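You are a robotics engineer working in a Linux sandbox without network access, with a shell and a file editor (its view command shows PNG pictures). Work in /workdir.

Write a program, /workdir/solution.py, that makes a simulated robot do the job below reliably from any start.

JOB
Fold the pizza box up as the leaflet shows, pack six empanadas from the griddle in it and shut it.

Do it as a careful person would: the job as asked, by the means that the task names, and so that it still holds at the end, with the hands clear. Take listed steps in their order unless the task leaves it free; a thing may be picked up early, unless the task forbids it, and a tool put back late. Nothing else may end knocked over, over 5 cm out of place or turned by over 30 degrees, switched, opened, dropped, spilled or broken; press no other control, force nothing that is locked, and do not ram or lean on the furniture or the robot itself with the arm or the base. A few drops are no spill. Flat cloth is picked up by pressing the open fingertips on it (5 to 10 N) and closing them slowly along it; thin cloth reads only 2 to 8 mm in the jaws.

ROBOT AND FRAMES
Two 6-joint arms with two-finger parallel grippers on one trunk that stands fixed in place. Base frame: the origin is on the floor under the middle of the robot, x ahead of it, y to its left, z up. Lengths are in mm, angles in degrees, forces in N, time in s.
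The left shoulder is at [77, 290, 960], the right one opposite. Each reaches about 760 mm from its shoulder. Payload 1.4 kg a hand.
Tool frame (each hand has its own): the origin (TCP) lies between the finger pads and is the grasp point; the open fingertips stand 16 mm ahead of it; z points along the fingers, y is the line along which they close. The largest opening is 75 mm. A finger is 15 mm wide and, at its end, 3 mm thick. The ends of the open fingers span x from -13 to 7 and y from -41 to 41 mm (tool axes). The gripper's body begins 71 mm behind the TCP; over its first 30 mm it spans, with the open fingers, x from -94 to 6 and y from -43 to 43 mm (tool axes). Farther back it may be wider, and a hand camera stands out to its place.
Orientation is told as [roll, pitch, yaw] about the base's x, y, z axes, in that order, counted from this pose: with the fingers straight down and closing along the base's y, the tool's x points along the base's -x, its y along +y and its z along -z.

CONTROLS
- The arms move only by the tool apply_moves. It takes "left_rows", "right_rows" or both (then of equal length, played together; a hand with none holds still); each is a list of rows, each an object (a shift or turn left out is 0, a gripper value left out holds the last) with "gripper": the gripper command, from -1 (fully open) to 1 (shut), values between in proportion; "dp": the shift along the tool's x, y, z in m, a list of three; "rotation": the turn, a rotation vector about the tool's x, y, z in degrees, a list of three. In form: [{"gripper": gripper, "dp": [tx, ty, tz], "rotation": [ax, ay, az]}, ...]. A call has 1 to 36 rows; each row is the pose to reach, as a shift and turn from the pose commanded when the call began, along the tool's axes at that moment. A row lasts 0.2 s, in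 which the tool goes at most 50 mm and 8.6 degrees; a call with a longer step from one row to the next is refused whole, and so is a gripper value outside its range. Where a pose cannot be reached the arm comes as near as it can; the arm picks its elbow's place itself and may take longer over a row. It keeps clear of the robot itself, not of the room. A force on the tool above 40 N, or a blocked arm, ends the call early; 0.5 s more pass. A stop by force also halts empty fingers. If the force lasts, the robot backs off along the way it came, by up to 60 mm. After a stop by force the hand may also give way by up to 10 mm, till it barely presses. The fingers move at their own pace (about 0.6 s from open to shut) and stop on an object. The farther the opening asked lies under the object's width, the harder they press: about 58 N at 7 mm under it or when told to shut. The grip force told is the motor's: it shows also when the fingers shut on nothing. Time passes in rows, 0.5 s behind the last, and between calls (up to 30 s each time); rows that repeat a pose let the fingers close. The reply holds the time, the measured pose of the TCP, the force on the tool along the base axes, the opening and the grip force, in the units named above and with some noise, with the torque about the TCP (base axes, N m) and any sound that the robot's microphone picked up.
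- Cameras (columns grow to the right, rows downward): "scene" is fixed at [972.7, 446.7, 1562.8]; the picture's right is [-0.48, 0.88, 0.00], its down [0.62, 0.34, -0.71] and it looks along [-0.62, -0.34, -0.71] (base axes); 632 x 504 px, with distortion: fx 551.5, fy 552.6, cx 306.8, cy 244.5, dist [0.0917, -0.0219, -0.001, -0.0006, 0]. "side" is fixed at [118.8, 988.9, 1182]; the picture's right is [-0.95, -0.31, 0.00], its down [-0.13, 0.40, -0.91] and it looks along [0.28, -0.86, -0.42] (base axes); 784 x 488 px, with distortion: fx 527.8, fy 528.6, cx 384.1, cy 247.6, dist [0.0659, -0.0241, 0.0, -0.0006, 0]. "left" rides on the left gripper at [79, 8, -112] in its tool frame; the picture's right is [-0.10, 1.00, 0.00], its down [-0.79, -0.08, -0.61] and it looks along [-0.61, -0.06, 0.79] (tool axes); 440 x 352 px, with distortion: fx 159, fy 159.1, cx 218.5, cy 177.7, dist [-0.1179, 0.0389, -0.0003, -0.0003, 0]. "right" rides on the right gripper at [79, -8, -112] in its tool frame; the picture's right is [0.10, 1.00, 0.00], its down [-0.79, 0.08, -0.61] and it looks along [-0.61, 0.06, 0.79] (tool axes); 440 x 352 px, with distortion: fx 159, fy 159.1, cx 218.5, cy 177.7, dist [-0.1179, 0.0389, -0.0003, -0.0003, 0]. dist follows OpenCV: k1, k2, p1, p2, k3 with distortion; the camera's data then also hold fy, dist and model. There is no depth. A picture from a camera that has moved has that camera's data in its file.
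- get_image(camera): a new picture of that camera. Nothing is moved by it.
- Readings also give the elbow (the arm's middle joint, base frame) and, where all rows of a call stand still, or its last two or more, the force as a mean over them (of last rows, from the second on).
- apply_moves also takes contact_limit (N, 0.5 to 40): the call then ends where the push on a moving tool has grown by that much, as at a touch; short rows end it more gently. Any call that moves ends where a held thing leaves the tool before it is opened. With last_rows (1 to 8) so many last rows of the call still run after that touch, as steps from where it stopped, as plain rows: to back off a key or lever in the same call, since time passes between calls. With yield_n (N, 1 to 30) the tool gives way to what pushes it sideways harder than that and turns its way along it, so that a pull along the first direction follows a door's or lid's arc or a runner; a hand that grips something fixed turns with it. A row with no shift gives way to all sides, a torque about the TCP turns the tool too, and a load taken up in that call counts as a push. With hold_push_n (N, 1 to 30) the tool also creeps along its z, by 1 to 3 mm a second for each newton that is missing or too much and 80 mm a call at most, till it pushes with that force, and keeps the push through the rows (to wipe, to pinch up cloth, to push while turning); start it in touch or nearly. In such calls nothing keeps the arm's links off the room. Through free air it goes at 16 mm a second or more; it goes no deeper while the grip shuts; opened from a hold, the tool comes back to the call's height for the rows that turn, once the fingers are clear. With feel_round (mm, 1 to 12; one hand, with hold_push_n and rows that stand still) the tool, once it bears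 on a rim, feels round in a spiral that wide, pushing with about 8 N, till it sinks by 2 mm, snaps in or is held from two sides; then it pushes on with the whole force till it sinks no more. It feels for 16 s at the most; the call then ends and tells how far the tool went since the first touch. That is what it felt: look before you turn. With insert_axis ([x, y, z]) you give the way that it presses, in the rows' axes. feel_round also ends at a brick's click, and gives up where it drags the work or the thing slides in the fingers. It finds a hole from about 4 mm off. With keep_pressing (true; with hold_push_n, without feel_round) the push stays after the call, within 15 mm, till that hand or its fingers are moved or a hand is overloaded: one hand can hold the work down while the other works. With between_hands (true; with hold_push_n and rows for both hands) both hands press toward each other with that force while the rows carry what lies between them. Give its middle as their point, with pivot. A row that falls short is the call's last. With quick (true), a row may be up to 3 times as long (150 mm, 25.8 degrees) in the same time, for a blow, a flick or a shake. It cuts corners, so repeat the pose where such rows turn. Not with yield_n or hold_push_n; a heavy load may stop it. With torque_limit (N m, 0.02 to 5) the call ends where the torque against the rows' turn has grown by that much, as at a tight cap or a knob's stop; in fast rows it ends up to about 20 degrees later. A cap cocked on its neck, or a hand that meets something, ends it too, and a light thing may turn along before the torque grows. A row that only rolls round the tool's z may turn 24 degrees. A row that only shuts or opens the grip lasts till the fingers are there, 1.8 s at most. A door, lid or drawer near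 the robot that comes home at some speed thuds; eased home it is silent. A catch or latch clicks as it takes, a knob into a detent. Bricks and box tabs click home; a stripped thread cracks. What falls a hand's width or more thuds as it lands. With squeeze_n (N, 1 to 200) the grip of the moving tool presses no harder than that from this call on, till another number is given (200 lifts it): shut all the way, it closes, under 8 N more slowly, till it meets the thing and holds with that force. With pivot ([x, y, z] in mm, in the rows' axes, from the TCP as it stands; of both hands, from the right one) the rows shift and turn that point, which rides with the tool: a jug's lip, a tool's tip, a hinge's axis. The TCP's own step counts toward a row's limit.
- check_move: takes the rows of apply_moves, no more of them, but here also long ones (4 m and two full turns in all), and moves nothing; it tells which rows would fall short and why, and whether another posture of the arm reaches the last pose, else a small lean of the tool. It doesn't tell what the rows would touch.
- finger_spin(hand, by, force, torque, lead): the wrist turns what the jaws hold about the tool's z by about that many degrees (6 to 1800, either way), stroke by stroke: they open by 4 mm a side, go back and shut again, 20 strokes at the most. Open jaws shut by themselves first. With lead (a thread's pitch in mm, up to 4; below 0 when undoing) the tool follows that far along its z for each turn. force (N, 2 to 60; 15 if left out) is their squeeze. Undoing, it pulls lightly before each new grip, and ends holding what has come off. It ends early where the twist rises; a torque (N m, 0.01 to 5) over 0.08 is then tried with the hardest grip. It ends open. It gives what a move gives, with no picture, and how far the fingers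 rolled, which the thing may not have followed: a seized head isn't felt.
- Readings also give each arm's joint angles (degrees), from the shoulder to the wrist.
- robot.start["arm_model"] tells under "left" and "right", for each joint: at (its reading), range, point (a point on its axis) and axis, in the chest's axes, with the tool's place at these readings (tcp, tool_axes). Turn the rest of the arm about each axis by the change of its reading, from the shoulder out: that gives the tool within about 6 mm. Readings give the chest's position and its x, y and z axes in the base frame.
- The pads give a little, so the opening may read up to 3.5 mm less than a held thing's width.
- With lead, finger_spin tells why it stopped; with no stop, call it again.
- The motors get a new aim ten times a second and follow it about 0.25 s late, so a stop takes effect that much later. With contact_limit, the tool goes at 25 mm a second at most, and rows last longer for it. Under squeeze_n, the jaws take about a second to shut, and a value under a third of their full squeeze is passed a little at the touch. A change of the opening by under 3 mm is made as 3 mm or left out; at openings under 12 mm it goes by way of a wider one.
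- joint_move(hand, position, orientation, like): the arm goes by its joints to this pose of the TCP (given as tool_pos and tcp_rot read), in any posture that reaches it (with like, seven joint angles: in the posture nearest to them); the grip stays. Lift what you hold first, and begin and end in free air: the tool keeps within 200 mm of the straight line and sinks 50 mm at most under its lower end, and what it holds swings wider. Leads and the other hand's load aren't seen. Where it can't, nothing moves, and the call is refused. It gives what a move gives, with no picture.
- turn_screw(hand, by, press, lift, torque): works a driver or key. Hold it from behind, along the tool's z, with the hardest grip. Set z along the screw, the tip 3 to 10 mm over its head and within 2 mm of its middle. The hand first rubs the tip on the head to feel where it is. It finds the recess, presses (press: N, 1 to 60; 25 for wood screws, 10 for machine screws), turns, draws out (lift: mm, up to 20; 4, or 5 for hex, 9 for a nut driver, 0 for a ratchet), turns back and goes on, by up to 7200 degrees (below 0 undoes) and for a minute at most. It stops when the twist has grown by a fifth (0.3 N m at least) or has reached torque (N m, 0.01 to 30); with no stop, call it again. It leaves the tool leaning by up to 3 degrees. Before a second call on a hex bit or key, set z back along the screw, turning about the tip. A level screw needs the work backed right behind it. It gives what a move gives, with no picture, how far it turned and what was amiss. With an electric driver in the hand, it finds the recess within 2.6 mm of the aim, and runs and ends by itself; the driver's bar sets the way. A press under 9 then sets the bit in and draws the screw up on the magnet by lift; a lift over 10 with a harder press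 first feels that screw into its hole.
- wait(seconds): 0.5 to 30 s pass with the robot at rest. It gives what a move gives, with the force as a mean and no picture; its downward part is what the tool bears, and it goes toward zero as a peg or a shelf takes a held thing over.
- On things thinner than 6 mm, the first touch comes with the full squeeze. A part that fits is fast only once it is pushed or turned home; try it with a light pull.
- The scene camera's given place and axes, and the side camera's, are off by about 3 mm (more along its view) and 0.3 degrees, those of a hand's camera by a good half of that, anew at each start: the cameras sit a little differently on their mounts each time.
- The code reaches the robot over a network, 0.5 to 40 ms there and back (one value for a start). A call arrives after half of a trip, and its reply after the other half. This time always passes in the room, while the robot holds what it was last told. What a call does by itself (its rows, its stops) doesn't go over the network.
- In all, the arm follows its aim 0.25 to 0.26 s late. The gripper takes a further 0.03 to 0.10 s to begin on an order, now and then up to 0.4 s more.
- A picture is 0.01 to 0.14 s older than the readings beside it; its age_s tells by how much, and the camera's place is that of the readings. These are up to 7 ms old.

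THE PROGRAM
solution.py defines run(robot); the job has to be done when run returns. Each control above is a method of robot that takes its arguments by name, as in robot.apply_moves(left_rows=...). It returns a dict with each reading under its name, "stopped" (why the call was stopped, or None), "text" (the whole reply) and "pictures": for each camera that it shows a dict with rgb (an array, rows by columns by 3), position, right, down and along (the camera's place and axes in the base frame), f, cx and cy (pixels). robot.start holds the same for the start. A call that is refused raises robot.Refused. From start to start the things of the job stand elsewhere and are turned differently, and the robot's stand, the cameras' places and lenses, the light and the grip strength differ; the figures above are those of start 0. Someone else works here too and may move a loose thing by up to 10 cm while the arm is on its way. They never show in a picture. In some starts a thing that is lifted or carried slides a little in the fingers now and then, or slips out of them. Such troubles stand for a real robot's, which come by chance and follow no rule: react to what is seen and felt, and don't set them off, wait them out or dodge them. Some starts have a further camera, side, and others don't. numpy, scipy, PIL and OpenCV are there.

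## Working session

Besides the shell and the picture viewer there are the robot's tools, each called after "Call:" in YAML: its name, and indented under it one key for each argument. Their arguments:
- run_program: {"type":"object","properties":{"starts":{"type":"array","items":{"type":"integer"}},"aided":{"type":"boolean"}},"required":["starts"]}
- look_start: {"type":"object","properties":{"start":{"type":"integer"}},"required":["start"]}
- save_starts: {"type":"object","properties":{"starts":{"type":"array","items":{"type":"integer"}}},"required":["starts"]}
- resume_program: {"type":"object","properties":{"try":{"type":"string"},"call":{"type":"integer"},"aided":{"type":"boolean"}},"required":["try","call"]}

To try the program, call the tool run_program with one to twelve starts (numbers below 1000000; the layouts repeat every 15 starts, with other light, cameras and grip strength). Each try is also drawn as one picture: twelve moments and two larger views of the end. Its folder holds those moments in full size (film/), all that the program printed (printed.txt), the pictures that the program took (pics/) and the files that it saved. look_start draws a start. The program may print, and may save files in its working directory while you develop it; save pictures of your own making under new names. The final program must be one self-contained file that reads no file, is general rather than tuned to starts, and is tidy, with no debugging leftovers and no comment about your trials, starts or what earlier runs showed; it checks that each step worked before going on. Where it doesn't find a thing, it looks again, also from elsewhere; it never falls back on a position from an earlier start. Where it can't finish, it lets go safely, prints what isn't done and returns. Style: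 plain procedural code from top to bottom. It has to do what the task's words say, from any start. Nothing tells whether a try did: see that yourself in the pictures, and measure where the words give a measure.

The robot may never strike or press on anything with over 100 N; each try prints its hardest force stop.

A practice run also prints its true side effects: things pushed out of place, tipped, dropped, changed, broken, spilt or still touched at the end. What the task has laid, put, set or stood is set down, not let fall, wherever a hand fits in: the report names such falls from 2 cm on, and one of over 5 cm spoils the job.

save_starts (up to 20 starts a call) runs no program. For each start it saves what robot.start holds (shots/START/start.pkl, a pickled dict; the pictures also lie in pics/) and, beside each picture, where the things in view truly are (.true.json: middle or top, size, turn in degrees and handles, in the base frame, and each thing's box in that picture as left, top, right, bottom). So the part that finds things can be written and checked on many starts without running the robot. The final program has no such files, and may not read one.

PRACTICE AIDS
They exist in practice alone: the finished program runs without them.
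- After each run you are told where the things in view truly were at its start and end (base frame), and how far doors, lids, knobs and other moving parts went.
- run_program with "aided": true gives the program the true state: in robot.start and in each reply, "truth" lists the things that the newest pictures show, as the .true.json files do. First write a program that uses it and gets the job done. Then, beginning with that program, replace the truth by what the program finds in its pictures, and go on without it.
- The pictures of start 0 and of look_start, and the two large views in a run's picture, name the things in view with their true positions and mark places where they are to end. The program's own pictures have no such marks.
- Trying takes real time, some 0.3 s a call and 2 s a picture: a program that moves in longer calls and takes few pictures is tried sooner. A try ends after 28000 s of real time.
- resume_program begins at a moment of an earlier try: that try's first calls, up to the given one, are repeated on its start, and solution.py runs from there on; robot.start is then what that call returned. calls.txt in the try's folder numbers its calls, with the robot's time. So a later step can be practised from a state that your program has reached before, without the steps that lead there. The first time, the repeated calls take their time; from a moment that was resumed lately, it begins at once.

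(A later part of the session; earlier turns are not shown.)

```bash
cd /workdir; cat src/a_model.py src/b_sight.py
```

```text
"""Fold a flat pizza box, pack six empanadas from the griddle in it and shut it.

Lengths are in mm, angles in degrees, forces in N. The box frame has its origin on the table under
the middle of the box's base, u toward its right side, v toward its lid and z up.
"""
import re

import cv2
import numpy as np
from scipy.spatial.transform import Rotation

S = {}  # the robot, its last reply, the hands' aims and all that has been estimated


class Trouble(Exception):
    """A move or a step did not go as planned."""


# ---------------------------------------------------------------- geometry

UP = np.array([0., 0., 1.])
DOWN = -UP
FINGERS_DOWN = np.diag([-1., 1., -1.])


def sin(a):
    return np.sin(np.radians(a))


def cos(a):
    return np.cos(np.radians(a))


def atan(y, x):
    return np.degrees(np.arctan2(y, x))


def vec(*a):
    return np.array(a, float)


def unit(a):
    return a / np.maximum(np.linalg.norm(a, axis=-1, keepdims=True), 1e-9)


def rx(a):
    return np.array([[1, 0, 0], [0, cos(a), -sin(a)], [0, sin(a), cos(a)]])


def ry(a):
    return np.array([[cos(a), 0, sin(a)], [0, 1, 0], [-sin(a), 0, cos(a)]])


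def rz(a):
    return np.array([[cos(a), -sin(a), 0], [sin(a), cos(a), 0], [0, 0, 1]])


def turned(rotvec):
    return Rotation.from_rotvec(rotvec, degrees=True).as_matrix()


def turn_of(R):
    return Rotation.from_matrix(R).as_rotvec(degrees=True)


def ori(heading=0, roll=0, pitch=0):
    """Tool axes: fingers down, pitched in the pads' plane, rolled across it, then headed."""
    return rz(heading) @ rx(roll) @ ry(pitch) @ FINGERS_DOWN


# ---------------------------------------------------------------- the arms

HANDS = ('left', 'right')
SIGN = {'left': -1, 'right': 1}
SHOULDER = {'left': vec(60, 300, 960), 'right': vec(60, -300, 960)}
UPPER_ARM, FOREARM, WRIST_TO_TCP = 264, 252.2, vec(44, 0, 166.3)
LOW, HIGH = vec(-148, -88, 25, -88, 2, -118), vec(173, 118, 175, 88, 178, 118)
SPRING = np.radians(vec(80, 80, 80, 10, 10, 10))  # N m a degree
MOST_LAG = 11  # a joint that lags much more counts as blocked
TIP = 16       # from the TCP to the fingertips
CAMERA = vec(79, 0, -112)


def links(hand, q):
    """The TCP, the tool's axes, and a point and the axis of each joint."""
    m = SIGN[hand]
    A = rz(m * q[0])
    shoulder = SHOULDER[hand] + 20 * A[:, 0]
    elbow = shoulder + UPPER_ARM * (A @ ry(q[1]))[:, 2]
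    wrist = elbow + FOREARM * (A @ ry(q[1] + q[2] - 13.75))[:, 2]
    B = A @ ry(q[1] + q[2] + q[3])
    knuckle = wrist + 74 * B[:, 2]
    R = B @ rx(m * (q[4] - 90)) @ rz(m * q[5])
    points = np.array([SHOULDER[hand], shoulder, elbow, wrist, knuckle, knuckle])
    axes = np.array([m * UP, A[:, 1], A[:, 1], A[:, 1], m * B[:, 0], m * R[:, 2]])
    return knuckle + R @ WRIST_TO_TCP, R, points, axes


def forward(hand, q):
    return links(hand, q)[:2]


def inverse(hand, p, R):
    m = SIGN[hand]
    d = p - R @ WRIST_TO_TCP - SHOULDER[hand]
    azimuth = atan(d[1], d[0])
    L = rz(-azimuth) @ R
    side = -np.degrees(np.arcsin(np.clip(L[1, 2], -1, 1)))
    dip = atan(L[0, 2], L[2, 2]) % 360
    rest = (ry(dip) @ rx(side)).T @ L
    r, z = np.hypot(d[0], d[1]) - 20 - 74 * sin(dip), d[2] - 74 * cos(dip)
    bend = (r * r + z * z - UPPER_ARM ** 2 - FOREARM ** 2) / (2 * UPPER_ARM * FOREARM)
    bend = np.degrees(np.arccos(np.clip(bend, -1, 1)))
    lift = atan(r, z) - atan(FOREARM * sin(bend), UPPER_ARM + FOREARM * cos(bend))
    return vec(m * azimuth, lift, bend + 13.75, dip - lift - bend - 13.75, 90 + m * side,
               m * atan(rest[1, 0], rest[0, 0]))


def room(q):
    """Degrees left to the nearest joint limit."""
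    return min((q - LOW).min(), (HIGH - q).min())


def lag_for(hand, q, force, torque):
    """How far the soft joints must be driven past q to bear on something like this."""
    p, _, points, axes = links(hand, q)
    return (np.cross(axes, (p - points) / 1000) @ force + axes @ torque) / SPRING


# ---------------------------------------------------------------- the box

def rectangle(u0, u1, v0, v1):
    return [(u0, v0), (u1, v0), (u1, v1), (u0, v1)]


def mirrored(outline, su, sv=1):
    return [(su * u, sv * v) for u, v in outline]


HALF, WALL, LID_LENGTH, CARD = 101.5, 52.5, 192, 3
EAR = [(104.5, 98.2), (151.5, 98.2), (151.5, 138), (141.5, 158.5), (104.5, 158.5)]
WING = [(97.1, 157), (113.6, 166.6), (125, 178), (133, 190), (141, 207), (141, 324), (97.1, 342)]
SIDE = rectangle(HALF, 153.3, -98.2, 98.2)
PANELS = {  # parent, a point and the axis of the crease, outline in the flat blank
    'base': (None, (0, 0), (1, 0), rectangle(-HALF, HALF, -HALF, HALF)),
    'left side': ('base', (-HALF, 0), (0, 1), mirrored(SIDE, -1)),
    'right side': ('base', (HALF, 0), (0, -1), SIDE),
    'left front ear': ('left side', (-128, -98.2), (-1, 0), mirrored(EAR, -1, -1)),
    'right front ear': ('right side', (128, -98.2), (-1, 0), mirrored(EAR, 1, -1)),
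    'left back ear': ('left side', (-128, 98.2), (1, 0), mirrored(EAR, -1)),
    'right back ear': ('right side', (128, 98.2), (1, 0), EAR),
    'front wall': ('base', (0, -HALF), (-1, 0), rectangle(-102.7, 102.7, -152.7, -HALF)),
    'wall top': ('front wall', (0, -152.7), (-1, 0), rectangle(-99.5, 99.5, -159.3, -152.7)),
    'inner wall': ('wall top', (0, -159.3), (-1, 0),
                   [(-96.5, -209.5), (96.5, -209.5), (99, -159.3), (-99, -159.3)]),
    'back wall': ('base', (0, HALF), (1, 0), rectangle(-HALF, HALF, HALF, 154)),
    'lid': ('back wall', (0, 154), (1, 0), rectangle(-97.1, 97.1, 154, 346)),
    'left lid wing': ('lid', (-97.1, 250), (0, 1), mirrored(WING, -1)),
    'right lid wing': ('lid', (97.1, 250), (0, -1), WING),
    'lid flap': ('lid', (0, 346), (1, 0), [(-93, 346), (93, 346), (81, 390.3), (-81, 390.3)]),
}
NAMES = list(PANELS)
CREASES = NAMES[1:]


def carried_by(name):
    """This panel and all that hang on it."""
    return [name] + [n for child in CREASES if PANELS[child][0] == name for n in carried_by(child)]


def crease_along(name, a, b):
    """The crease of this panel, or of a child of it, on which the line a-b lies."""
    for crease in CREASES:
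        parent, point, axis, _ = PANELS[crease]
        normal = vec(-axis[1], axis[0])
        if name in (crease, parent) and max(abs((a - point) @ normal), abs((b - point) @ normal)) < .5:
            return crease
    return None


def slab_and_rim(name):
    """A panel's bounding planes, which of them are white, and points on the rims of its faces."""
    corners = np.array(PANELS[name][3], float)
    planes, white, rim = [[0, 0, 1, CARD / 2], [0, 0, -1, CARD / 2]], [True, True], []
    for a, b in zip(corners, np.roll(corners, -1, 0)):
        length, t = np.linalg.norm(b - a), unit(b - a)
        n = vec(t[1], -t[0]) * np.sign(vec(t[1], -t[0]) @ (a - corners.mean(0)))
        crease = crease_along(name, a, b)
        planes.append([*n, 0, n @ a])
        white.append(crease is not None)
        for s in np.linspace(4, length - 4, int(length / 6.5)) if length > 12 else ():
            p = a + s * t
            if not (p[1] < -209 and 36 < abs(p[0]) < 76):  # the tabs stand out here
                rim += [[*p, z, *t, 0, NAMES.index(name), NAMES.index(crease or 'base')]
                        for z in (CARD / 2, -CARD / 2)]
    return np.array(planes), np.array(white), np.array(rim)


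SLABS = {name: slab_and_rim(name) for name in NAMES}
RIM = np.vstack([SLABS[name][2] for name in NAMES])


# ---------------------------------------------------------------- what is estimated
# One Kalman filter holds the box's pose, its creases' angles, the arms' errors and the errors of
# the cameras' mounts. Every picture of the box improves all of them.

def layout():
    """Each part's slice of the state, and the spread of all before anything is seen."""
    arm = [2] * 6 + [.1, .1, .8, .8] + [4] * 3 + [.5] * 3 + [1.3] * 3 + [.2] * 3
    parts = {'box': [8, 8, 8, 1.5], 'creases': [.2] * len(CREASES), 'left': arm, 'right': arm,
             'scene': [3] * 3 + [.3] * 3, 'side': [3] * 3 + [.3] * 3,
             'shake': [.6] * 3 + [.15] * 3 + [.3]}
    ends = np.cumsum([len(part) for part in parts.values()])
    slices = {name: slice(end - len(parts[name]), end) for name, end in zip(parts, ends)}
    return slices, np.concatenate(list(parts.values()))


PART, SPREAD = layout()
CREASE = {name: PART['creases'].start + i for i, name in enumerate(CREASES)}
ROUGH_TABLE = 740


def angle(name):
    return S['x'][CREASE[name]]


def box_frame(x=None):
    x = S['x'] if x is None else x
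    return x[:3], rz(x[3])


def to_box(p):
    c, R = box_frame()
    return (p - c) @ R


def believe(index, value, spread):
    """Forget what was known of these entries of the state and start from this."""
    index = np.arange(len(SPREAD))[index]
    S['x'][index] = value
    S['cov'][index, :] = S['cov'][:, index] = 0
    S['cov'][index, index] = np.square(spread)


def true_pose(hand, p, R, x=None):
    """Where the tool is when it reads p, R: from the joints' offsets, their sag and the arm's seat."""
    e = (S['x'] if x is None else x)[PART[hand]]
    q = inverse(hand, p, R)
    _, _, points, axes = links(hand, q)
    middles = np.vstack([(points[1:4] + points[2:5]) / 2, points[4] + 70 * R[:, 2]])
    weights = np.outer(vec(1.3, 1, .8, .9) * 9.81e-3, DOWN)
    loads = [np.cross(middles[k:] - points[k + 1], weights[k:]).sum(0) @ axes[k + 1] for k in range(4)]
    p, R = forward(hand, q + e[:6] + np.r_[0, loads * e[6:10], 0])
    seat = turned(e[13:16])
    return seat @ (p - SHOULDER[hand]) + SHOULDER[hand] + e[10:13], seat @ R


def reading_for(hand, p, R):
    """What the tool must read to be truly at p, R."""
    a, A = p, R
    for _ in range(3):
        b, B = true_pose(hand, a, A)
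        a, A = a + p - b, R @ B.T @ A
    return a, A


def read_pose(hand):
    reply = S['reply']
    R = Rotation.from_euler('xyz', reply[hand + '_tcp_rot'], degrees=True).as_matrix() @ FINGERS_DOWN
    return np.array(reply[hand + '_tool_pos'], float), R


def opening(hand):
    return S['reply'][hand + '_gripper_width']


def tip_of(hand, finger=0):
    """A fingertip (1 or -1), or the middle between both, in the box frame."""
    p, R = true_pose(hand, *read_pose(hand))
    return to_box(p + R @ [0, finger * opening(hand) / 2, TIP])


def panel_frames(x):
    """For each panel, the turn and shift that take it from the flat blank to where it is."""
    c, R = box_frame(x)
    frames = {'base': (R, c + UP * CARD / 2)}
    for name in CREASES:
        parent, point, axis, _ = PANELS[name]
        fold, p = turned(vec(*axis, 0) * x[CREASE[name]]), vec(*point, 0)
        R, t = frames[parent]
        frames[name] = (R @ fold, t + R @ (p - fold @ p))
    return frames


# ---------------------------------------------------------------- pictures

def shot_of(name, picture):
    """A picture, with how white and how brown its pixels are and where the own hand hides the view."""
    rgb = picture['rgb'].astype(np.float32)
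    shot = dict(name=name, picture=picture, rgb=rgb, white=rgb[..., 2] - .4 * rgb[..., 0],
                brown=1 - (rgb[..., 2] + 8) / (rgb[..., 0] + 8), clear=np.ones(rgb.shape[:2], np.float32))
    u, _, vt = np.linalg.svd(np.c_[picture['right'], picture['down'], picture['along']])
    shot['told'] = (np.array(picture['position'], float), u @ vt)
    if name in HANDS:
        p, R = shot['tool'] = read_pose(name)
        w = opening(name) / 2
        outline = [(x, s * y, z) for s in (-1, 1) for x, y, z in
                   ((10, w + 7, 20), (-10, w + 7, 20), (10, w + 32, -55), (10, 50, -60), (10, 60, -100), (0, 45, -140))]
        pixels, _ = project(shot, shot['told'], p + np.array(outline) @ R.T)
        cv2.fillConvexPoly(shot['clear'], cv2.convexHull(np.clip(pixels, -999, 999).astype(np.int32)), 0)
    shot['clear'][:3] = shot['clear'][-3:] = shot['clear'][:, :3] = shot['clear'][:, -3:] = 0
    return shot


def snap(name):
    return shot_of(name, S['robot'].get_image(camera=name)['pictures'][name])


def camera_of(shot, x):
    """The camera's true place and axes."""
    name, (c, A) = shot['name'], shot['told']
    e = x[PART[name]][-6:]
    if name in HANDS:
        (p0, R0), (p, R) = shot['tool'], true_pose(name, *shot['tool'], x)
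        c, A = p + R @ (R0.T @ (c - p0) + e[:3]), R @ turned(e[3:]) @ R0.T @ A
    else:
        c, A = c + e[:3], turned(e[3:]) @ A
    shake = x[PART['shake']]
    return c + shake[:3], turned(shake[3:6]) @ A


def project(shot, camera, points):
    """Pixels of these points, and which of them lie before the lens."""
    picture = shot['picture']
    d = (points - camera[0]) @ camera[1]
    depth = np.maximum(d[..., 2], 1)
    x, y = d[..., 0] / depth, d[..., 1] / depth
    ahead = x * x + y * y < 4.8
    r2 = np.minimum(x * x + y * y, 4.8)
    k1, k2, p1, p2, k3 = picture.get('dist', [0] * 5)
    k = 1 + r2 * (k1 + r2 * (k2 + r2 * k3))
    column = picture['f'] * (x * k + 2 * p1 * x * y + p2 * (r2 + 2 * x * x)) + picture['cx']
    row = picture.get('fy', picture['f']) * (y * k + p1 * (r2 + 2 * y * y) + 2 * p2 * x * y) + picture['cy']
    return np.stack([column, row], -1), ahead & (d[..., 2] > 1)


def lookup(image, pixels):
    grid = np.clip(pixels, -9, 9999).astype(np.float32)
    if grid.size == 0:
        return np.zeros(grid.shape[:-1])
    if grid.ndim == 2:
        return cv2.remap(image, grid[None], None, cv2.INTER_LINEAR)[0]
    return cv2.remap(image, grid, None, cv2.INTER_LINEAR)


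def cast(frames, eye, rays):
    """How far each ray gets, whether it ends on white card, and on which panel and plane."""
    reach, white, struck = np.full(len(rays), 1e9), np.zeros(len(rays), bool), np.full((len(rays), 2), -1)
    for index, name in enumerate(NAMES):
        (R, t), (planes, whites, _) = frames[name], SLABS[name]
        normals = planes[:, :3] @ R.T
        slope = rays @ normals.T
        way = (planes[:, 3] - normals @ (eye - t)) / np.where(abs(slope) < 1e-9, 1e-9, slope)
        entries = np.where(slope < 0, way, -1e9)
        plane, entry = entries.argmax(1), entries.max(1)
        hit = (entry < np.where(slope < 0, 1e9, way).min(1)) & (entry > 0) & (entry < reach)
        reach[hit], white[hit] = entry[hit], whites[plane[hit]]
        struck[hit, 0], struck[hit, 1] = index, plane[hit]
    return reach, white, struck


def outline_in(shot, x, panels, camera=None):
    """Rim points where the picture should show white card beside a cut edge or the table."""
    camera, frames = camera or camera_of(shot, x), panel_frames(x)
    crease = RIM[:, 7].astype(int)
    bent = (crease == 0) | (x[PART['creases']][crease - 1] > 25)
    rim = RIM[bent & np.isin(RIM[:, 6], [NAMES.index(name) for name in panels])]
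    panel = rim[:, 6].astype(int)
    R, t = (np.array([frames[name][k] for name in NAMES])[panel] for k in (0, 1))
    points, along = np.einsum('nij,nj->ni', R, rim[:, :3]) + t, np.einsum('nij,nj->ni', R, rim[:, 3:6])
    pixels, ahead = project(shot, camera, points)
    keep = ahead & (lookup(shot['clear'], pixels) > .9)
    rim, panel, points, along, pixels = rim[keep], panel[keep], points[keep], along[keep], pixels[keep]
    distance = np.linalg.norm(points - camera[0], axis=1)
    ray = unit(points - camera[0])
    across = unit(np.cross(along, ray))
    beside = across * .8 / shot['picture']['f']
    reach, white, struck = cast(frames, camera[0], np.vstack([ray, ray + beside, ray - beside]))
    n = len(points)
    plus, minus = white[n:2 * n], white[2 * n:]
    face = np.where(plus[:, None], struck[n:2 * n], struck[2 * n:])
    far_rim = (face[:, 0] == panel) & (face[:, 1] == (rim[:, 2] > 0))
    keep = (reach[:n] > distance - 1.5) & (plus != minus) & ~far_rim & (abs((ray * along).sum(1)) < .96)
    across = np.where(plus[:, None], -across, across)
    tangent = unit(project(shot, camera, points + along)[0] - pixels)
    normal = np.c_[-tangent[:, 1], tangent[:, 0]]
    normal *= np.sign(((project(shot, camera, points + across)[0] - pixels) * normal).sum(1))[:, None]
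    return dict(points=points[keep], along=along[keep], across=across[keep], pixels=pixels[keep],
                normal=normal[keep], panel=panel[keep])


def edges_near(shot, seen, span):
    """For each point: the offset of the best step from white to brown within span, and its height."""
    offsets = np.arange(-span - 3, span + 3.01, .5)
    grid = seen['pixels'][:, None] + seen['normal'][:, None] * offsets[:, None]
    white, brown, clear = (lookup(shot[key], grid) for key in ('white', 'brown', 'clear'))
    step = white[:, 4:-8] - white[:, 8:-4]
    browner = np.maximum(brown[:, 8:-4], brown[:, 11:-1]) - brown[:, 1:-11]
    score = np.where((browner > .07) & (clear[:, 6:-6] > .9), step, 0) * (1 - .4 * (offsets[6:-6] / span) ** 2)
    k = np.clip(score.argmax(1), 1, step.shape[1] - 2)
    rows = np.arange(len(k))
    before, peak, after = step[rows, k - 1], step[rows, k], step[rows, k + 1]
    fine = np.clip(.5 * (before - after) / np.minimum(before - 2 * peak + after, -1e-6), -1, 1)
    found = (score[rows, k] > 0) & (peak >= before) & (peak >= after)
    return offsets[6:-6][k] + .5 * fine, np.where(found, peak, 0)


def sensitivity(shot, x, seen):
    """How far each point moves along its normal in the picture for each entry of the state."""
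    camera, frames, points = camera_of(shot, x), panel_frames(x), seen['points']
    g = np.stack([((project(shot, camera, points + d)[0] - seen['pixels']) * seen['normal']).sum(1)
                  for d in np.eye(3) * .1], 1) / .1
    H = np.zeros((len(points), len(x)))
    H[:, :3], H[:, 3] = g, np.radians((g * np.cross(UP, points - x[:3])).sum(1))
    for name in CREASES:
        (R, t), (_, point, axis, _) = frames[name], PANELS[name]
        moved = np.isin(seen['panel'], [NAMES.index(n) for n in carried_by(name)])
        swing = np.cross(R @ vec(*axis, 0), points - t - R @ vec(*point, 0))
        H[:, CREASE[name]] = moved * np.radians((g * swing).sum(1))
    by_camera = -np.c_[g, np.radians(np.cross(points - camera[0], g))]
    for i in range(PART[shot['name']].start, PART[shot['name']].stop):
        c, A = camera_of(shot, x + .01 * np.eye(len(x))[i])
        H[:, i] = by_camera @ np.r_[c - camera[0], turn_of(A @ camera[1].T)] / .01
    H[:, PART['shake']] = np.c_[by_camera, np.ones(len(points))]
    return H


def fit(shot, panels=NAMES):
    """Improve the state by one picture. Returns how many rim points were found, and of how many."""
    believe(PART['shake'], 0, SPREAD[PART['shake']])
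    prior, information = S['x'].copy(), np.linalg.inv(S['cov'])
    x, cov, span = prior, S['cov'], None
    for settled in range(-6, 2):
        seen = outline_in(shot, x, panels)
        if len(seen['points']) < 8:
            return 0, 0
        H = sensitivity(shot, x, seen)
        if span is None:
            span = np.clip(2.5 * np.percentile(np.sqrt(((H @ cov) * H).sum(1)), 80), 3, 26).round()
        offset, height = edges_near(shot, seen, span)
        weight, change, scale = (height > 10) / .8 ** 2, np.zeros(len(x)), max(.6, span / 6)
        miss = offset + .3 - x[-1]
        for softer in (3, 2, 1, 1):
            W = weight / (1 + ((miss - H @ change) / (softer * scale)) ** 2) / max(1, scale) ** 2
            cov = np.linalg.inv(information + H.T @ (W[:, None] * H))
            change = cov @ (H.T @ (W * miss) - information @ (x - prior))
        x = x + change
        found = (height > 10) & (abs(miss - H @ change) < 1.2)
        if span == 3 and abs(H @ change).max() < 1:
            break
        span = max(3, round(span * .6))
    hidden = ~found & (lookup(shot['rgb'][..., 0], seen['pixels'] - 3 * seen['normal']) < 55)
    found, of = int(found.sum()), int((~hidden).sum())
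    if found >= .4 * of:
        S['x'], S['cov'] = x, cov
    believe(PART['shake'], 0, SPREAD[PART['shake']])
    return found, of


# ---------------------------------------------------------------- the table from above

CELL, MAP_CORNER, MAP_SIZE = 2.5, vec(40, -620), (380, 560)
GRID = np.stack(np.meshgrid(*(MAP_CORNER[k] + CELL * np.arange(MAP_SIZE[k]) for k in (0, 1)), indexing='ij'), -1)


def from_above(shot, key, height, grid=GRID):
    """A picture's layer laid on the level plane at this height over the table, and where it shows that."""
    points = np.dstack([grid, np.full(grid.shape[:2], S['x'][2] + height)])
    pixels, ahead = project(shot, camera_of(shot, S['x']), points)
    return lookup(shot[key], pixels), ahead & (lookup(shot['clear'], pixels) > .9)


def on_map(image, points):
    cells = np.rint((points[..., :2] - MAP_CORNER) / CELL).astype(int)
    return image[np.clip(cells[..., 0], 0, MAP_SIZE[0] - 1), np.clip(cells[..., 1], 0, MAP_SIZE[1] - 1)]


def search_pose(shots, panels, reach, swing, step):
    """Try the box all over this range of places and turns, and believe the best."""
    x = S['x']
    line = np.arange(-reach, reach + .1, step)
    shifts = np.stack(np.meshgrid(line, line), -1).reshape(-1, 1, 2).astype(np.float32)
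    turns = np.arange(-swing, swing + .1, step / 4)
    score = np.zeros((len(turns), len(shifts)))
    for shot in shots:
        white, shown = from_above(shot, 'white', CARD)
        white = cv2.GaussianBlur(np.clip(white, 0, 70), None, .5 * step / CELL)
        white[~shown] = np.nan
        eye = camera_of(shot, x)[0]
        seen = outline_in(shot, x, panels)
        level = np.flatnonzero(abs(seen['along'][:, 2]) < .3)
        level = level[::1 + len(level) // 110]
        if len(level) == 0:
            continue
        points, out = seen['points'][level], np.cross(UP, seen['along'][level])
        out *= np.sign(((project(shot, (eye, camera_of(shot, x)[1]), points + out)[0] - seen['pixels'][level])
                        * seen['normal'][level]).sum(1))[:, None]
        parallax = ((eye[2] - x[2] - CARD) / np.maximum(eye[2] - points[:, 2], 20))[:, None]
        for i, turn in enumerate(turns):
            centred = (points - x[:3]) @ rz(turn).T + x[:3] - eye
            spots = eye[:2] + (centred[:, :2] + shifts) * parallax
            aside = step * (out @ rz(turn).T)[:, :2]
            drop = on_map(white, spots - aside) - on_map(white, spots + aside)
            score[i] += np.nansum(np.clip(drop, -20, 40) - 6, 1)
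    score -= 40 * (np.linalg.norm(shifts[:, 0], axis=1) / reach + abs(turns)[:, None] / swing)
    i, k = np.unravel_index(score.argmax(), score.shape)
    believe([0, 1, 3], np.r_[x[:2] + shifts[k, 0], x[3] + turns[i]], [step * .6, step * .6, step / 6])


def search_crease(shots, name, low, high, panels):
    """Try a crease at every angle of this range, and believe the best."""
    x, cameras = S['x'].copy(), [camera_of(shot, S['x']) for shot in shots]
    angles, scores = np.arange(low, high + .1, 2.5), []
    for a in angles:
        x[CREASE[name]], score = a, 0
        for shot, camera in zip(shots, cameras):
            seen = outline_in(shot, x, panels, camera)
            if len(seen['points']):
                offset, height = edges_near(shot, seen, 3)
                score += (np.clip(height / 25, 0, 1) * np.exp(-(offset / 2) ** 2) - .3).sum()
        scores.append(score)
    believe(CREASE[name], angles[np.argmax(scores)], 3)
    return max(scores)
```

```bash
cd /workdir; cat src/c_motion.py src/d_survey.py
```

```text
# ---------------------------------------------------------------- moving

def at(tip, R, w=None, finger=0, ask=None, push=(0, 0, 0), other=(0, 0, 0)):
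    """A waypoint in the box frame: this finger's tip (0: the middle) at opening w, bearing on what
    it touches with push, and the other finger with other. ask is the opening ordered, if not w."""
    return dict(tip=np.array(tip, float), R=R, w=w, finger=finger, ask=w if ask is None else ask,
                push=np.array(push, float), other=np.array(other, float))


def landing(way):
    """Waypoints that come down slowly onto this one, so that the touch is no blow."""
    return [dict(way, tip=way['tip'] + height * UP, push=0 * UP, other=0 * UP) for height in (15, 8, 4, 1, -2)] + [way]


def joints_for(hand, way):
    """The joint readings at a waypoint, and the lag that makes its forces."""
    c, B = box_frame()
    R = B @ way['R']
    near, far = (R @ [0, s * way['finger'] * (way['w'] or 0) / 2, TIP] for s in (1, -1))
    q = inverse(hand, *reading_for(hand, c + B @ way['tip'] - near, R))
    push, other = B @ way['push'], B @ way['other']
    return q, lag_for(hand, q, push + other, (np.cross(near, push) + np.cross(far, other)) / 1000)


def reaches(hand, *ways, spare=2):
    """Whether the joints have some degrees to spare there, and the hand's camera stays off its shoulder."""
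    for way in ways:
        q = joints_for(hand, way)[0]
        p, R = forward(hand, q)
        if room(q) <= spare or np.linalg.norm((p + R @ CAMERA - SHOULDER[hand])[:2]) < 120:
            return False
    return True


def aim_at(hand, way, extra):
    q, lag = joints_for(hand, way)
    if room(q) < -4:
        raise Trouble('out of reach of the %s arm' % hand)
    lag = lag + extra
    lag *= min(1, MOST_LAG / max(abs(lag).max(), 1e-6))
    return (*forward(hand, np.clip(q + lag, LOW, HIGH)), way['ask'])


def in_steps(start, aims, step, turn):
    rows, (p0, R0) = [], start
    for p, R, ask in aims:
        swing = turn_of(R0.T @ R)
        n = int(max(1, np.ceil(np.linalg.norm(p - p0) / step), np.ceil(np.linalg.norm(swing) / turn)))
        rows += [(p0 + (p - p0) * i / n, R0 @ turned(swing * i / n), ask) for i in range(1, n + 1)]
        p0, R0 = p, R
    return rows


def row_from(start, p, R, ask):
    row = dict(dp=(start[1].T @ (p - start[0]) / 1000).tolist(), rotation=turn_of(start[1].T @ R).tolist())
    if ask is not None:
        row['gripper'] = float(np.clip(1 - ask / 37.5, -1, 1))
    return row


def call(control, **arguments):
    """Use a control of the robot. Returns why it stopped early, if it did."""
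    try:
        reply = S['reply'] = getattr(S['robot'], control)(**arguments)
    except S['robot'].Refused as refusal:
        return 'refused: %s' % refusal
    S['clicks'] += sum(line.count('click') for line in reply['text'].split('\n') if 'heard' in line)
    return reply['stopped'] or ('a move fell short' if 'out of reach' in reply['text'] else None)


def take_aim(hand, p, R):
    """A stop leaves it unknown where a loaded hand is aimed, so give it its aim outright."""
    angles = Rotation.from_matrix(R @ FINGERS_DOWN).as_euler('xyz', degrees=True)
    for _ in range(3):
        if not call('joint_move', hand=hand, position=p.tolist(), orientation=angles.tolist(),
                    like=S['reply'][hand + '_joint angles']):
            S['aim'][hand] = p, R
            return
    S['aim'][hand] = read_pose(hand)


def play(aims, step=30, turn=7, carry_on=lambda: True, **options):
    """Drive the hands through their aims. Card that slips from the pads stops a call: carry on."""
    paths = {hand: in_steps(S['aim'][hand], aims[hand], step, turn) for hand in aims}
    count, done, slips = max(map(len, paths.values())), 0, 0
    paths = {hand: path + path[-1:] * (count - len(path)) for hand, path in paths.items()}
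    while done < count:
        rows = {hand + '_rows': [row_from(S['aim'][hand], *row) for row in path[done:done + 36]]
                for hand, path in paths.items()}
        stopped = call('apply_moves', **rows, **options)
        if not stopped:
            done = min(count, done + 36)
            S['aim'].update({hand: path[done - 1][:2] for hand, path in paths.items()})
        elif 'left the tool' in stopped and carry_on() and slips < 8:
            row = re.search(r'row (\d+)', stopped)
            slips, done = slips + 1, min(count, done + (int(row.group(1)) if row else 36)) - 1
            for hand in sorted(HANDS, key=paths.__contains__):
                take_aim(hand, *(paths[hand][done][:2] if hand in paths else S['aim'][hand]))
        else:
            S['aim'].update({hand: read_pose(hand) for hand in HANDS})
            raise Trouble(stopped)


def move(hand, *ways, **options):
    play({hand: [aim_at(hand, way, 0) for way in ways]}, **options)


def press_on(hand, way, gain=.5, **options):
    """Move against a load of unknown size, adding the lag that earlier such moves have left."""
    play({hand: [aim_at(hand, way, S['lag'])]}, **options)
    behind = joints_for(hand, way)[0] - inverse(hand, *read_pose(hand))
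    S['lag'] = np.clip(S['lag'] + gain * behind, -MOST_LAG, MOST_LAG)
    return tip_of(hand, way['finger']) - way['tip']


def set_jaws(hand, w):
    play({hand: [(*S['aim'][hand], w)]})


def dwell(seconds):
    call('wait', seconds=seconds)


def travel(hand, way, **options):
    """Go straight through free air, turning the hand the way round that its joints allow."""
    p0, R0 = S['aim'][hand]
    p1, R1, ask = aim_at(hand, way, 0)
    q0, q1, aims = inverse(hand, p0, R0), inverse(hand, p1, R1), []
    n = int(max(1, np.ceil(np.linalg.norm(p1 - p0) / 40), np.ceil(abs(q1 - q0).max() / 6.5)))
    for s in np.arange(1, n + 1) / n:
        q = inverse(hand, p0 + (p1 - p0) * s, forward(hand, q0 + (q1 - q0) * s)[1])
        aims.append((*forward(hand, np.clip(q, LOW, HIGH)), ask))
    play({hand: aims + aims[-1:]}, step=48, turn=8.4, **options)


def travel_if_free(hand, way):
    """Go there as far as reach and the other arm allow."""
    try:
        if reaches(hand, way):
            travel(hand, way)
    except Trouble:
        take_aim(hand, *read_pose(hand))


def in_room(p, R, w=None, **more):
    """A waypoint given in the base frame."""
    return at(to_box(np.array(p, float)), box_frame()[1].T @ R, w, **more)


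def leaning(hand, tip, lean, heading):
    """Tool axes in the box frame, the fingers leaning away from the shoulder to reach farther."""
    d = np.array(tip, float) - to_box(SHOULDER[hand])
    away = atan(d[1], d[0])
    return rz(away) @ ry(-lean) @ rz(heading - away) @ FINGERS_DOWN


def parked(hand):
    return in_room((270, -SIGN[hand] * 450, S['x'][2] + 230), ori(0, 0, -10), 75)


def park(hand):
    travel(hand, parked(hand))


def in_jaws(hand):
    """Whether the shut jaws hold card."""
    return 1 < opening(hand) < 8



# ---------------------------------------------------------------- looking

def note_clear_table(shot):
    """Count for each spot of the table how often it was seen, and how often as bare wood."""
    (brown, shown), red = from_above(shot, 'brown', 0), from_above(shot, 'rgb', 0)[0][..., 0]
    eye = camera_of(shot, S['x'])[0]
    shown &= np.linalg.norm(GRID - eye[:2], axis=-1) < 1.5 * (eye[2] - S['x'][2])
    wood = shown & (brown > .36)
    if wood.any():  # the griddle is darker; so is the floor close by, but that is as brown as the table
        wood &= (red > .68 * np.median(red[wood])) | (brown > np.median(brown[wood]) - .1) & (GRID[..., 0] < 470)
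    card = np.zeros(MAP_SIZE, np.uint8)
    for name, (R, t) in panel_frames(S['x']).items():
        corners = np.c_[PANELS[name][3], np.zeros(len(PANELS[name][3]))] @ R.T + t
        cv2.fillConvexPoly(card, np.rint((corners[:, 1::-1] - MAP_CORNER[::-1]) / CELL).astype(np.int32), 1)
    S['seen'] += shown
    S['bare'] += wood | shown & (cv2.dilate(card, np.ones((5, 5))) > 0)


def find_blank():
    """Search the first pictures for the flat blank, and look again if they don't show it."""
    shots = [shot_of(name, picture) for name, picture in S['reply']['pictures'].items()]
    S['fixed'] = [shot['name'] for shot in shots if shot['name'] not in HANDS]
    for attempt in range(3):
        fixed = [shot for shot in shots if shot['name'] in S['fixed']]
        believe(slice(0, 4), (420, 150, ROUGH_TABLE, 0), SPREAD[:4])
        search_pose(fixed + shots[-1:] * (attempt > 0), NAMES, 240, 90, 12)
        search_pose(fixed, NAMES, 16, 5, 4)
        found, of = np.sum([fit(shot) for shot in fixed], 0)
        if found > max(120, .45 * of):
            for shot in shots:
                if shot['name'] in HANDS:
                    fit(shot)
                note_clear_table(shot)
            S['near edge'] = outline_on_table()[:, 0].min()
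            return
        travel('left', in_room((300, 200 + 150 * attempt, ROUGH_TABLE + 280), ori(), 75))
        shots = [snap(name) for name in S['fixed'] + ['left']]
    raise Trouble('the flat box was not found')


def outline_on_table():
    frames, panel = panel_frames(S['x']), RIM[::6, 6].astype(int)
    return np.array([frames[NAMES[k]][0] @ p + frames[NAMES[k]][1] for k, p in zip(panel, RIM[::6, :3])])


def recognise(shots, loose, reach):
    """Find the box within reach of where it is believed, and each loose crease within its range."""
    x, cov = S['x'].copy(), S['cov'].copy()
    for name in CREASES:
        cov[CREASE[name], CREASE[name]] += 4 ** 2 if angle(name) > 4 and name not in S['locked'] else .2 ** 2
    S['cov'] = cov.copy()
    panels = [name for name in NAMES if name not in S['unsure']]
    firm = [name for name in panels if not any(name in carried_by(crease) for crease in loose)]
    if reach > 50:
        search_pose(shots, firm, reach, 36, 10)
    search_pose(shots, firm, min(reach, 50), min(reach, 50) / 4, 4)
    for shot in shots:
        fit(shot, firm)
    for name, (low, high) in loose.items():
        later = list(loose)[list(loose).index(name) + 1:]
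        search_crease(shots, name, low, high,
                      [n for n in carried_by(name) if not any(n in carried_by(crease) for crease in later)])
    guess, index = S['x'], [0, 1, 3] + [CREASE[name] for name in loose]
    S['x'], S['cov'] = x.copy(), cov.copy()
    believe(index, guess[index], [3, 3, 1] + [3] * len(loose))
    found, of = np.sum([fit(shot, panels) for shot in shots], 0)
    if found > (max(90, .54 * of) if reach > 50 else max(45, .68 * of)):
        return True
    S['x'], S['cov'] = x, cov
    return False


def look(hand, views, loose={}, reach=30):
    """Look at the box from these places. If it is not where it was, look from higher up and search."""
    shots = []
    for view in views:
        if reaches(hand, view):
            travel(hand, view)
            shots.append(snap(hand))
    if shots and recognise(shots, loose, reach):
        return
    for attempt in range(2):
        p, R = read_pose(hand)
        above = in_room((min(p[0], 400), p[1], max(p[2], S['x'][2] + 170 + 40 * attempt)), R)
        travel_if_free(hand, above)
        shots = shots[-2:] + [snap(name) for name in [hand] + S['fixed']]
        if recognise(shots[-1 - len(S['fixed']):], loose, 130) or recognise(shots, loose, 130):
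            return
    raise Trouble('the box was lost from sight')


def view_of(target, R, w=None):
    """A place from which the hand's camera has this point in the middle of its free view."""
    return at(np.array(target) + R @ vec(-15, 0, -75), R, w)


def calibrate(hand, views):
    """Look at the box from many postures, so that the arm's errors become known."""
    good = 0
    for view in views:
        if reaches(hand, view):
            travel(hand, view)
            shot = snap(hand)
            found, of = fit(shot)
            if found < .5 * of:
                look(hand, [view])
            elif hand == 'left':
                note_clear_table(shot)
            good += found > max(40, .6 * of)
    if good < 4:
        raise Trouble('the %s hand does not see the box well' % hand)


def views_over_blank():
    c, B = box_frame()
    for v, z, heading, roll, pitch in (
            (0, 150, 0, 0, 0), (-120, 100, 0, 0, -20), (-60, 100, -55, 0, -20), (-130, 110, -90, 0, 0),
            (40, 100, -90, 25, -5), (100, 100, -90, -25, 0), (260, 90, -80, 0, -5), (330, 110, -30, 0, -25),
            (350, 100, 0, 35, -20), (270, 100, 0, -35, -15), (330, 110, 60, 0, 0), (130, 100, 55, 0, -15),
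            (130, 90, 0, 0, 0)):
        p = c + B @ vec(0, v, z)
        yield in_room((np.clip(p[0] + 40 * cos(heading) - 20, 330, 430), p[1], p[2]), ori(heading, roll, pitch), 75)


def views_from_front():
    for tip, R in (((0, -200, 160), ori(0, 0, -15)), ((-40, -160, 120), ori(-30, 0, -15)),
                   ((20, -140, 110), ori(0, 40, -28)), ((20, -120, 120), ori(0, 0, -30)),
                   ((0, -100, 120), ori(50, 0, -35)), ((-50, -130, 110), ori(90, 15, -20)),
                   ((-40, -170, 130), ori(90, -15, 0)), ((0, -260, 110), ori(20, -10, -10)),
                   ((90, -280, 110), ori(0, 15, -30)), ((-20, -300, 110), ori(10, 25, 0))):
        yield at(tip, R, 75)


def map_space():
    """How far each spot of the table is from the leaflet and the griddle. Close by, the robot hides the table."""
    away = GRID[..., 0] > np.where(abs(GRID[..., 1] - 200) < 200, 470, 320)
    taken = cv2.morphologyEx((away & (S['bare'] < .3 * S['seen'])).astype(np.uint8), cv2.MORPH_OPEN, np.ones((3, 3)))
    taken = cv2.morphologyEx(taken, cv2.MORPH_CLOSE, np.ones((27, 27)))
    S['space'] = CELL * (cv2.distanceTransform(1 - taken, cv2.DIST_L2, 5) - cv2.distanceTransform(taken, cv2.DIST_L2, 5))


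def survey():
    """Learn the left arm's errors and where the table is clear."""
    park('right')
    calibrate('left', views_over_blank())
    map_space()
```

```bash
cd /workdir; cat src/e_flaps.py src/g_wings.py src/z_run.py
```

```text
# ---------------------------------------------------------------- sliding the box about

def back_off():
    """After a stop: let go with both hands, rise and keep away from the trunk."""
    for hand in HANDS:
        for _ in range(3):
            take_aim(hand, *read_pose(hand))
            p, R = S['aim'][hand]
            ask = min(75, opening(hand) + 25) if opening(hand) > 1 else None
            risen = np.maximum(p, (-np.inf, -np.inf, S['x'][2] + 110))
            try:
                play({hand: [(p, R, ask)] * 3 + [(risen, R, ask), (np.maximum(risen, (260, -np.inf, 0)), R, ask)]}, step=15)
                break
            except Trouble:
                continue


NEAREST_WORK = 215  # nearer than this the hand meets the trunk


def best_place(ideal, spread, zone):
    """The pose nearest the ideal at which the box, and the hands' zone beside it, are clear of other things."""
    points = np.vstack([to_box(outline_on_table())[:, :2], zone])
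    poses = ideal + np.stack(np.meshgrid(np.arange(-70, 41, 3), np.arange(-104, 65, 8), np.arange(-8, 49, 2)), -1).reshape(-1, 3)
    c, s = cos(poses[:, 2:]), sin(poses[:, 2:])
    spots = np.stack([poses[:, :1] + c * points[:, 0] - s * points[:, 1],
                      poses[:, 1:2] + s * points[:, 0] + c * points[:, 1]], -1)
    space = np.minimum(on_map(S['space'], spots).min(1), spots[:, -len(zone):, 0].min(1) - NEAREST_WORK)
    crowded = (np.maximum(0, 10 - space) / 2) ** 2 + (5 * np.maximum(0, 4 - space)) ** 2
    return poses[((((poses - ideal) / spread) ** 2).sum(1) + crowded).argmin()]


OVER_TRAY = [at((0, 60, 110), ori(-90), 40), at((0, 150, 115), ori(-90), 40)]


def shove(goal):
    """Take the box by the handier side wall and slide it to the goal."""
    shift, turn, R = to_box(vec(*goal[:2], S['x'][2])), rz(goal[2] - S['x'][3]), ori(-90)

    def awkward(P):
        ends = [at(tip + z * UP, axes) for tip, axes in ((P, R), (shift + turn @ P, turn @ R)) for z in (0, 75)]
        return abs(max(S['x'][0], goal[0]) + P[0] - 420) + 200 * (not reaches('left', *ends, spare=0))

    P = min((vec(side * HALF, 60, 28) for side in standing_sides()), key=awkward)
    Q, A = shift + turn @ P, turn @ R
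    travel('left', at(P + 70 * UP, R, 56), squeeze_n=30)
    move('left', at(P, R, 56), *[at(P, R, 3, ask=0)] * 5, step=20)
    if not in_jaws('left'):
        raise Trouble('the side wall is not in the jaws')
    move('left', *[at(Q, A, 3, ask=0)] * 3, *[at(Q, A, 40)] * 3, at(Q + 75 * UP, A, 40), step=15, turn=3)
    S['x'][[0, 1, 3]] = goal


def drag(goal):
    """Press the open fingers on the flat blank and draw it some way toward the goal. It does not turn."""
    shift = to_box(vec(*goal[:2], S['x'][2]))
    shift *= min(1, 90 / np.linalg.norm(shift))
    P = vec(0, 70, 3) + np.clip(to_box(vec(380, 250, S['x'][2])) - (0, 70, 0), (-60, -90, 0), (60, 90, 0))
    R, pull = ori(-S['x'][3]), 3.5 * unit(shift)
    travel('left', at(P + 70 * UP, R, 75))
    move('left', *landing(at(P, R, 75, push=5 * DOWN)), at(P, R, 75, push=9 * DOWN))
    move('left', at(P, R, 75, push=9 * DOWN + pull), at(P + shift, R, 75, push=9 * DOWN + pull), step=8)
    Q = vec(*tip_of('left')[:2], 3)
    move('left', at(Q, R, 75, push=9 * DOWN), at(Q, R, 75), at(Q + 90 * UP, R, 75), step=15)
    S['x'][:2] += (box_frame()[1] @ (Q - P))[:2]


def standing_sides():
    return [side for side in SIDES if angle(SIDES[side]['name']) > 55]


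def bring_to(goal, slack=(10, 12, 3)):
    """Slide the box until it lies at the goal."""
    for attempt in range(8):
        if (abs(S['x'][[0, 1, 3]] - goal) <= (slack if standing_sides() else (20, 40, 180))).all():
            return
        try:
            if standing_sides():
                shove(goal)
            else:
                drag(goal)
        except Trouble:
            back_off()
        look('left', OVER_TRAY, reach=45)
    raise Trouble('the box could not be slid to its place')


# ---------------------------------------------------------------- folding flaps up with the left hand

def flap(name, hinge, heading, length, view):
    """A flap, the spot of its crease where it is worked, and a place from which its corners show."""
    return dict(name=name, hinge=vec(*hinge, 0), out=rz(heading) @ vec(0, 1, 0), heading=heading,
                length=length, outer=-1 if heading > 0 else 1, view=vec(*view, 95))


SIDES = {1: flap('right side', (HALF, 40), -90, 51.8, (-10, 150)),
         -1: flap('left side', (-HALF, 60), 90, 51.8, (10, 150))}
WINGS = {1: flap('right lid wing', (97.1, 255), -90, 44, (-15, 185)),
         -1: flap('left lid wing', (-97.1, 255), 90, 44, (15, 185))}
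LID_FLAP = flap('lid flap', (0, 346), 0, 44.3, (35, 230))


def spot(f, out, z):
    return f['hinge'] + out * f['out'] + z * UP


def on_flap(f, fold, r):
    """The point of the flap's outer face that is r from the crease, at this fold."""
    return spot(f, r * cos(fold) + 1.5 * sin(fold), 1.5 + r * sin(fold) - 1.5 * cos(fold))


def rolled(f, roll):
    """Tool axes for the jaws across the crease, the hand leaning inward by roll."""
    return ori(f['heading'], roll) @ rz(90 - 90 * f['outer'])


def most_roll(f, wanted):
    for roll in range(int(wanted), 0, -2):
        if reaches('left', at(on_flap(f, 90 + roll, 20), rolled(f, roll), 3, f['outer']), spare=3):
            return roll
    return 0


def crack(f, effort):
    """Pinch the flat flap between its edge and the panel behind its crease, and lever it up a little.
    A stiff crease takes more effort: a harder pinch, and time to yield."""
    inner, out, length, fold = -f['outer'], f['out'], f['length'], angle(f['name'])
    down = (18 + 3 * effort) * DOWN
    edge = length * cos(fold)
    w = edge + 15
    level = -atan(3, w)
    P, R = spot(f, -8, 3), rolled(f, level)
    travel('left', at(P + 67 * UP, rolled(f, 0), w, inner), squeeze_n=14 + 2 * effort)
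    move('left', *landing(at(P, R, w, inner, push=3 * DOWN, other=3 * DOWN)))
    P = tip_of('left', inner)
    move('left', at(P, R, w, inner, push=10 * DOWN, other=3 * DOWN - out),
         at(P, R, w, inner, push=down, other=3 * DOWN - 2 * out),
         *[at(P, R, w - 7, inner, ask=0, push=down, other=3 * DOWN - 3 * out)] * 3)
    P, behind, ways = tip_of('left', inner), opening('left') - edge, []
    for t in np.linspace(0, 39, 8)[1:] if effort == 0 else np.r_[4, 8, np.linspace(12, 26, 24), 29, 32, 36]:
        x, z = behind + length * cos(max(t, fold)), length * sin(t)
        R = rolled(f, level + atan(z, x))
        ways.append(at(P, R, np.hypot(x, z), inner, ask=0, push=down, other=-3 * out))
    move('left', *ways, turn=8.5)
    P = tip_of('left', inner)
    move('left', at(P, R, 75, inner, push=5 * DOWN), at(P - 8 * out + 6 * UP, rolled(f, 15), 75, inner),
         at(P - 8 * out + 67 * UP, rolled(f, 0), 75, inner), turn=8)


def raise_flap(f, goal, roll, seconds):
    """Shut the jaws on the lifted flap, which stands it up, slide the box to the goal and roll the flap inward."""
    outer, length, fold = f['outer'], f['length'], angle(f['name'])
    depth = min(26, length * sin(fold) - 1)

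    def gripping(t):
        w = (depth * cos(t) + 3) / sin(t)
        return on_flap(f, t, length) - depth * UP, rolled(f, 0), w, outer, w - 3 if t < 89 else 0

    P, R, w = gripping(fold)[:3]
    low, P, w = P[2] < 4, P + 8 * f['out'], min(75, w + 18)
    travel('left', at((*P[:2], 70), R, w, outer), squeeze_n=45)
    R = rolled(f, -2.3 * low)
    move('left', *landing(at(P, R, w, outer, push=low * 3 * DOWN)))
    ways = [at(*gripping(t), push=(5 if low else 2) * DOWN)
            for t in atan(depth, np.linspace(depth * cos(fold) / sin(fold), 0, 13))]
    heights = [way['tip'][2] for way in ways[:1] * 2 * int(low) + ways + ways[-1:] * 2]
    move('left', *[dict(way, tip=vec(*way['tip'][:2], z)) for way, z in zip(ways + ways[-1:] * 2, heights)])
    r = length - depth
    if opening('left') > 1.2:
        S['x'][:2] += (box_frame()[1] @ f['out'])[:2] * ((tip_of('left') - f['hinge']) @ f['out'])
        shift = np.array(goal) - S['x'][[0, 1, 3]]
        S['x'][[0, 1, 3]] += np.clip(shift, (-20, -20, -2), (20, 20, 2)) if depth < 16 else shift
        move('left', at(on_flap(f, 90, r), rolled(f, 0), 3, outer, 0, 2 * DOWN), step=12, turn=3)
    ways = [at(on_flap(f, 90 + a, r), rolled(f, a), 3, outer, 0, 3 * DOWN) for a in np.linspace(0, most_roll(f, roll), 9)]
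    if roll:
        move('left', *ways[1:], turn=8)
    if seconds:
        dwell(seconds)
    if roll:
        move('left', *ways[-2::-1], turn=8)
    move('left', *[at(spot(f, x, z), rolled(f, 0), 60) for x, z in ((10, r), (12, r), (20, 75))], step=20)


def squeeze(f, top):
    """Stand the inner fingertip on the panel and let the outer finger fold the flap far over."""
    inner, length, fold = -f['outer'], f['length'], angle(f['name'])
    P, most = spot(f, -min(50, 69 - length * cos(fold)), 3), min(32, most_roll(f, 36) - 4)
    R, ways = rolled(f, 5), []
    travel('left', at(P + 67 * UP, R, 75, inner), squeeze_n=14)
    move('left', *landing(at(P, R, 75, inner, push=6 * DOWN)), at(P, R, 75, inner, push=14 * DOWN))
    for t in np.linspace(fold, top, 16):
        pad, edge = (on_flap(f, t, r) - P for r in (35, length))
        roll = min(atan(pad[2], pad @ f['out']), most, max(0, t - 45) * .7)
        across = f['out'] * cos(roll) + UP * sin(roll)
        force = (UP * cos(t) - f['out'] * sin(t)) * 5 * min(1, (t - fold) / 30)
        ways.append(at(P, rolled(f, roll), min(75, max(pad @ across, edge @ across)), inner,
                       push=14 * DOWN - force * [1, 1, 0], other=force))
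    move('left', *ways, turn=8.5)
    dwell(6)
    R = rolled(f, 20)
    move('left', *[dict(way, push=10 * DOWN, other=0 * UP) for way in ways[-2:4:-2]],
         at(P, R, 75, inner, push=10 * DOWN), at(P, R, 75, inner), at(P + 75 * UP, rolled(f, 10), 75, inner), turn=8.5)


def look_at_flap(f):
    aslant = [at(f['view'] - (0, nearer, 0), rolled(f, roll), 75) for nearer in (0, 100) for roll in (20, 12, 4, -4)]
    aslant = [view for view in aslant if reaches('left', view)]
    look('left', aslant[:1] + [at(spot(f, 5, 75), rolled(f, 0), 75)], {f['name']: (0, 110)}, 45)
    return angle(f['name'])


def workable(f):
    """Whether the left hand reaches this flap where the box lies, with room beyond its edge."""
    edge = S['x'][:3] + box_frame()[1] @ spot(f, f['length'] + 10, 0)
    return (edge[0] > NEAREST_WORK and S['x'][0] > max(285, S['near edge'] + 80) and on_map(S['space'], edge) > 12
            and reaches('left', at(spot(f, f['length'] + 8, 0), rolled(f, 0), 75, f['outer']), spare=20)
            and reaches('left', at(spot(f, -8, 3), rolled(f, 31), 55, -f['outer']), spare=12))


def place_for_flap(f):
    """A pose of the box at which this flap is within easy reach, on the table and in the clear."""
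    zone = [spot(f, f['length'] + 15, 0)[:2] + (0, v) for v in (-40, 0, 40)]
    y = 207 if f['hinge'][1] < HALF else 75
    if f['out'][0] > -.5:
        return best_place(vec(385, y, 4), vec(20, 20, 4), zone + [zone[1] + (-5, 85)])
    return best_place(vec(max(415, S['near edge'] + 118), y, 0), vec(10, 25, 3), zone)


def fold_flap(f, enough, roll, top):
    """Work a flap up till it stays at this angle at least."""
    squeezes = moves = cracks = 0
    for attempt in range(24):
        fold = look_at_flap(f)
        if fold >= enough - 1.5 * squeezes:
            return
        try:
            if not workable(f) and moves <= attempt / 3:
                moves += 1
                bring_to(place_for_flap(f))
            elif fold < max(9, 16 - cracks):
                cracks += 1
                crack(f, (cracks - 1) % 4 if fold < 4 else 0)
            elif fold < 28:
                raise_flap(f, place_for_flap(f), 0, 0)
            elif fold < 62:
                raise_flap(f, place_for_flap(f), roll, 7)
            else:
                squeeze(f, top)
                squeezes += 1
        except Trouble:
            back_off()
    raise Trouble('the %s does not stay up' % f['name'])


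def fold_sides():
    first = 1 if workable(SIDES[1]) or not workable(SIDES[-1]) else -1
    for side in (first, -first):
        if side != first:
            bring_to(place_for_flap(SIDES[side]), (15, 40, 6))
        fold_flap(SIDES[side], 76 - 2 * side, 48, 160)


# ---------------------------------------------------------------- the lid's flaps

def fold_lid_flaps():
    """Stand the wings upright. The front flap is left springy, so that it will clamp the shut lid."""
    look('left', OVER_TRAY)
    for f, enough in ((WINGS[1], 91.5), (WINGS[-1], 88.5)):
        bring_to(place_for_flap(f), (15, 25, 6))
        fold_flap(f, enough, 55, 165)
    fold_flap(LID_FLAP, 52, 13, 110)


# ---------------------------------------------------------------- the job

def begin(robot):
    S.clear()
    S.update(robot=robot, reply=robot.start, x=np.zeros(len(SPREAD)), cov=np.diag(SPREAD ** 2), clicks=0, locked=[], unsure=[],
             lag=np.zeros(6), seen=np.zeros(MAP_SIZE), bare=np.zeros(MAP_SIZE))
    S['aim'] = {hand: read_pose(hand) for hand in HANDS}
    S['x'][2] = ROUGH_TABLE


def persist(step):
    """Where a step goes wrong, take the hands away and go on with it from what is seen then."""
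    for _ in range(3):
        try:
            return step()
        except Trouble:
            back_off()
            for hand in HANDS * 2:
                travel_if_free(hand, parked(hand))
    step()


def run(robot):
    begin(robot)
    steps = [(find_blank, 'finding the flat box'), (survey, 'looking over the table'), (fold_sides, 'folding up the sides'),
             (to_work_place, 'placing the box'), (fold_ears, 'folding in the ears'), (fold_front, 'locking the front wall'),
             (fold_lid_flaps, "folding up the lid's flaps"), (pack, 'packing the empanadas'), (shut_lid, 'shutting the lid')]
    for done, (step, _) in enumerate(steps):
        try:
            persist(step)
        except Trouble as trouble:
            back_off()
            print('Stopped: %s. Not done: %s.' % (trouble, ', '.join(name for _, name in steps[done:])))
            return
    print('The box is folded, holds six empanadas and is shut.')
```

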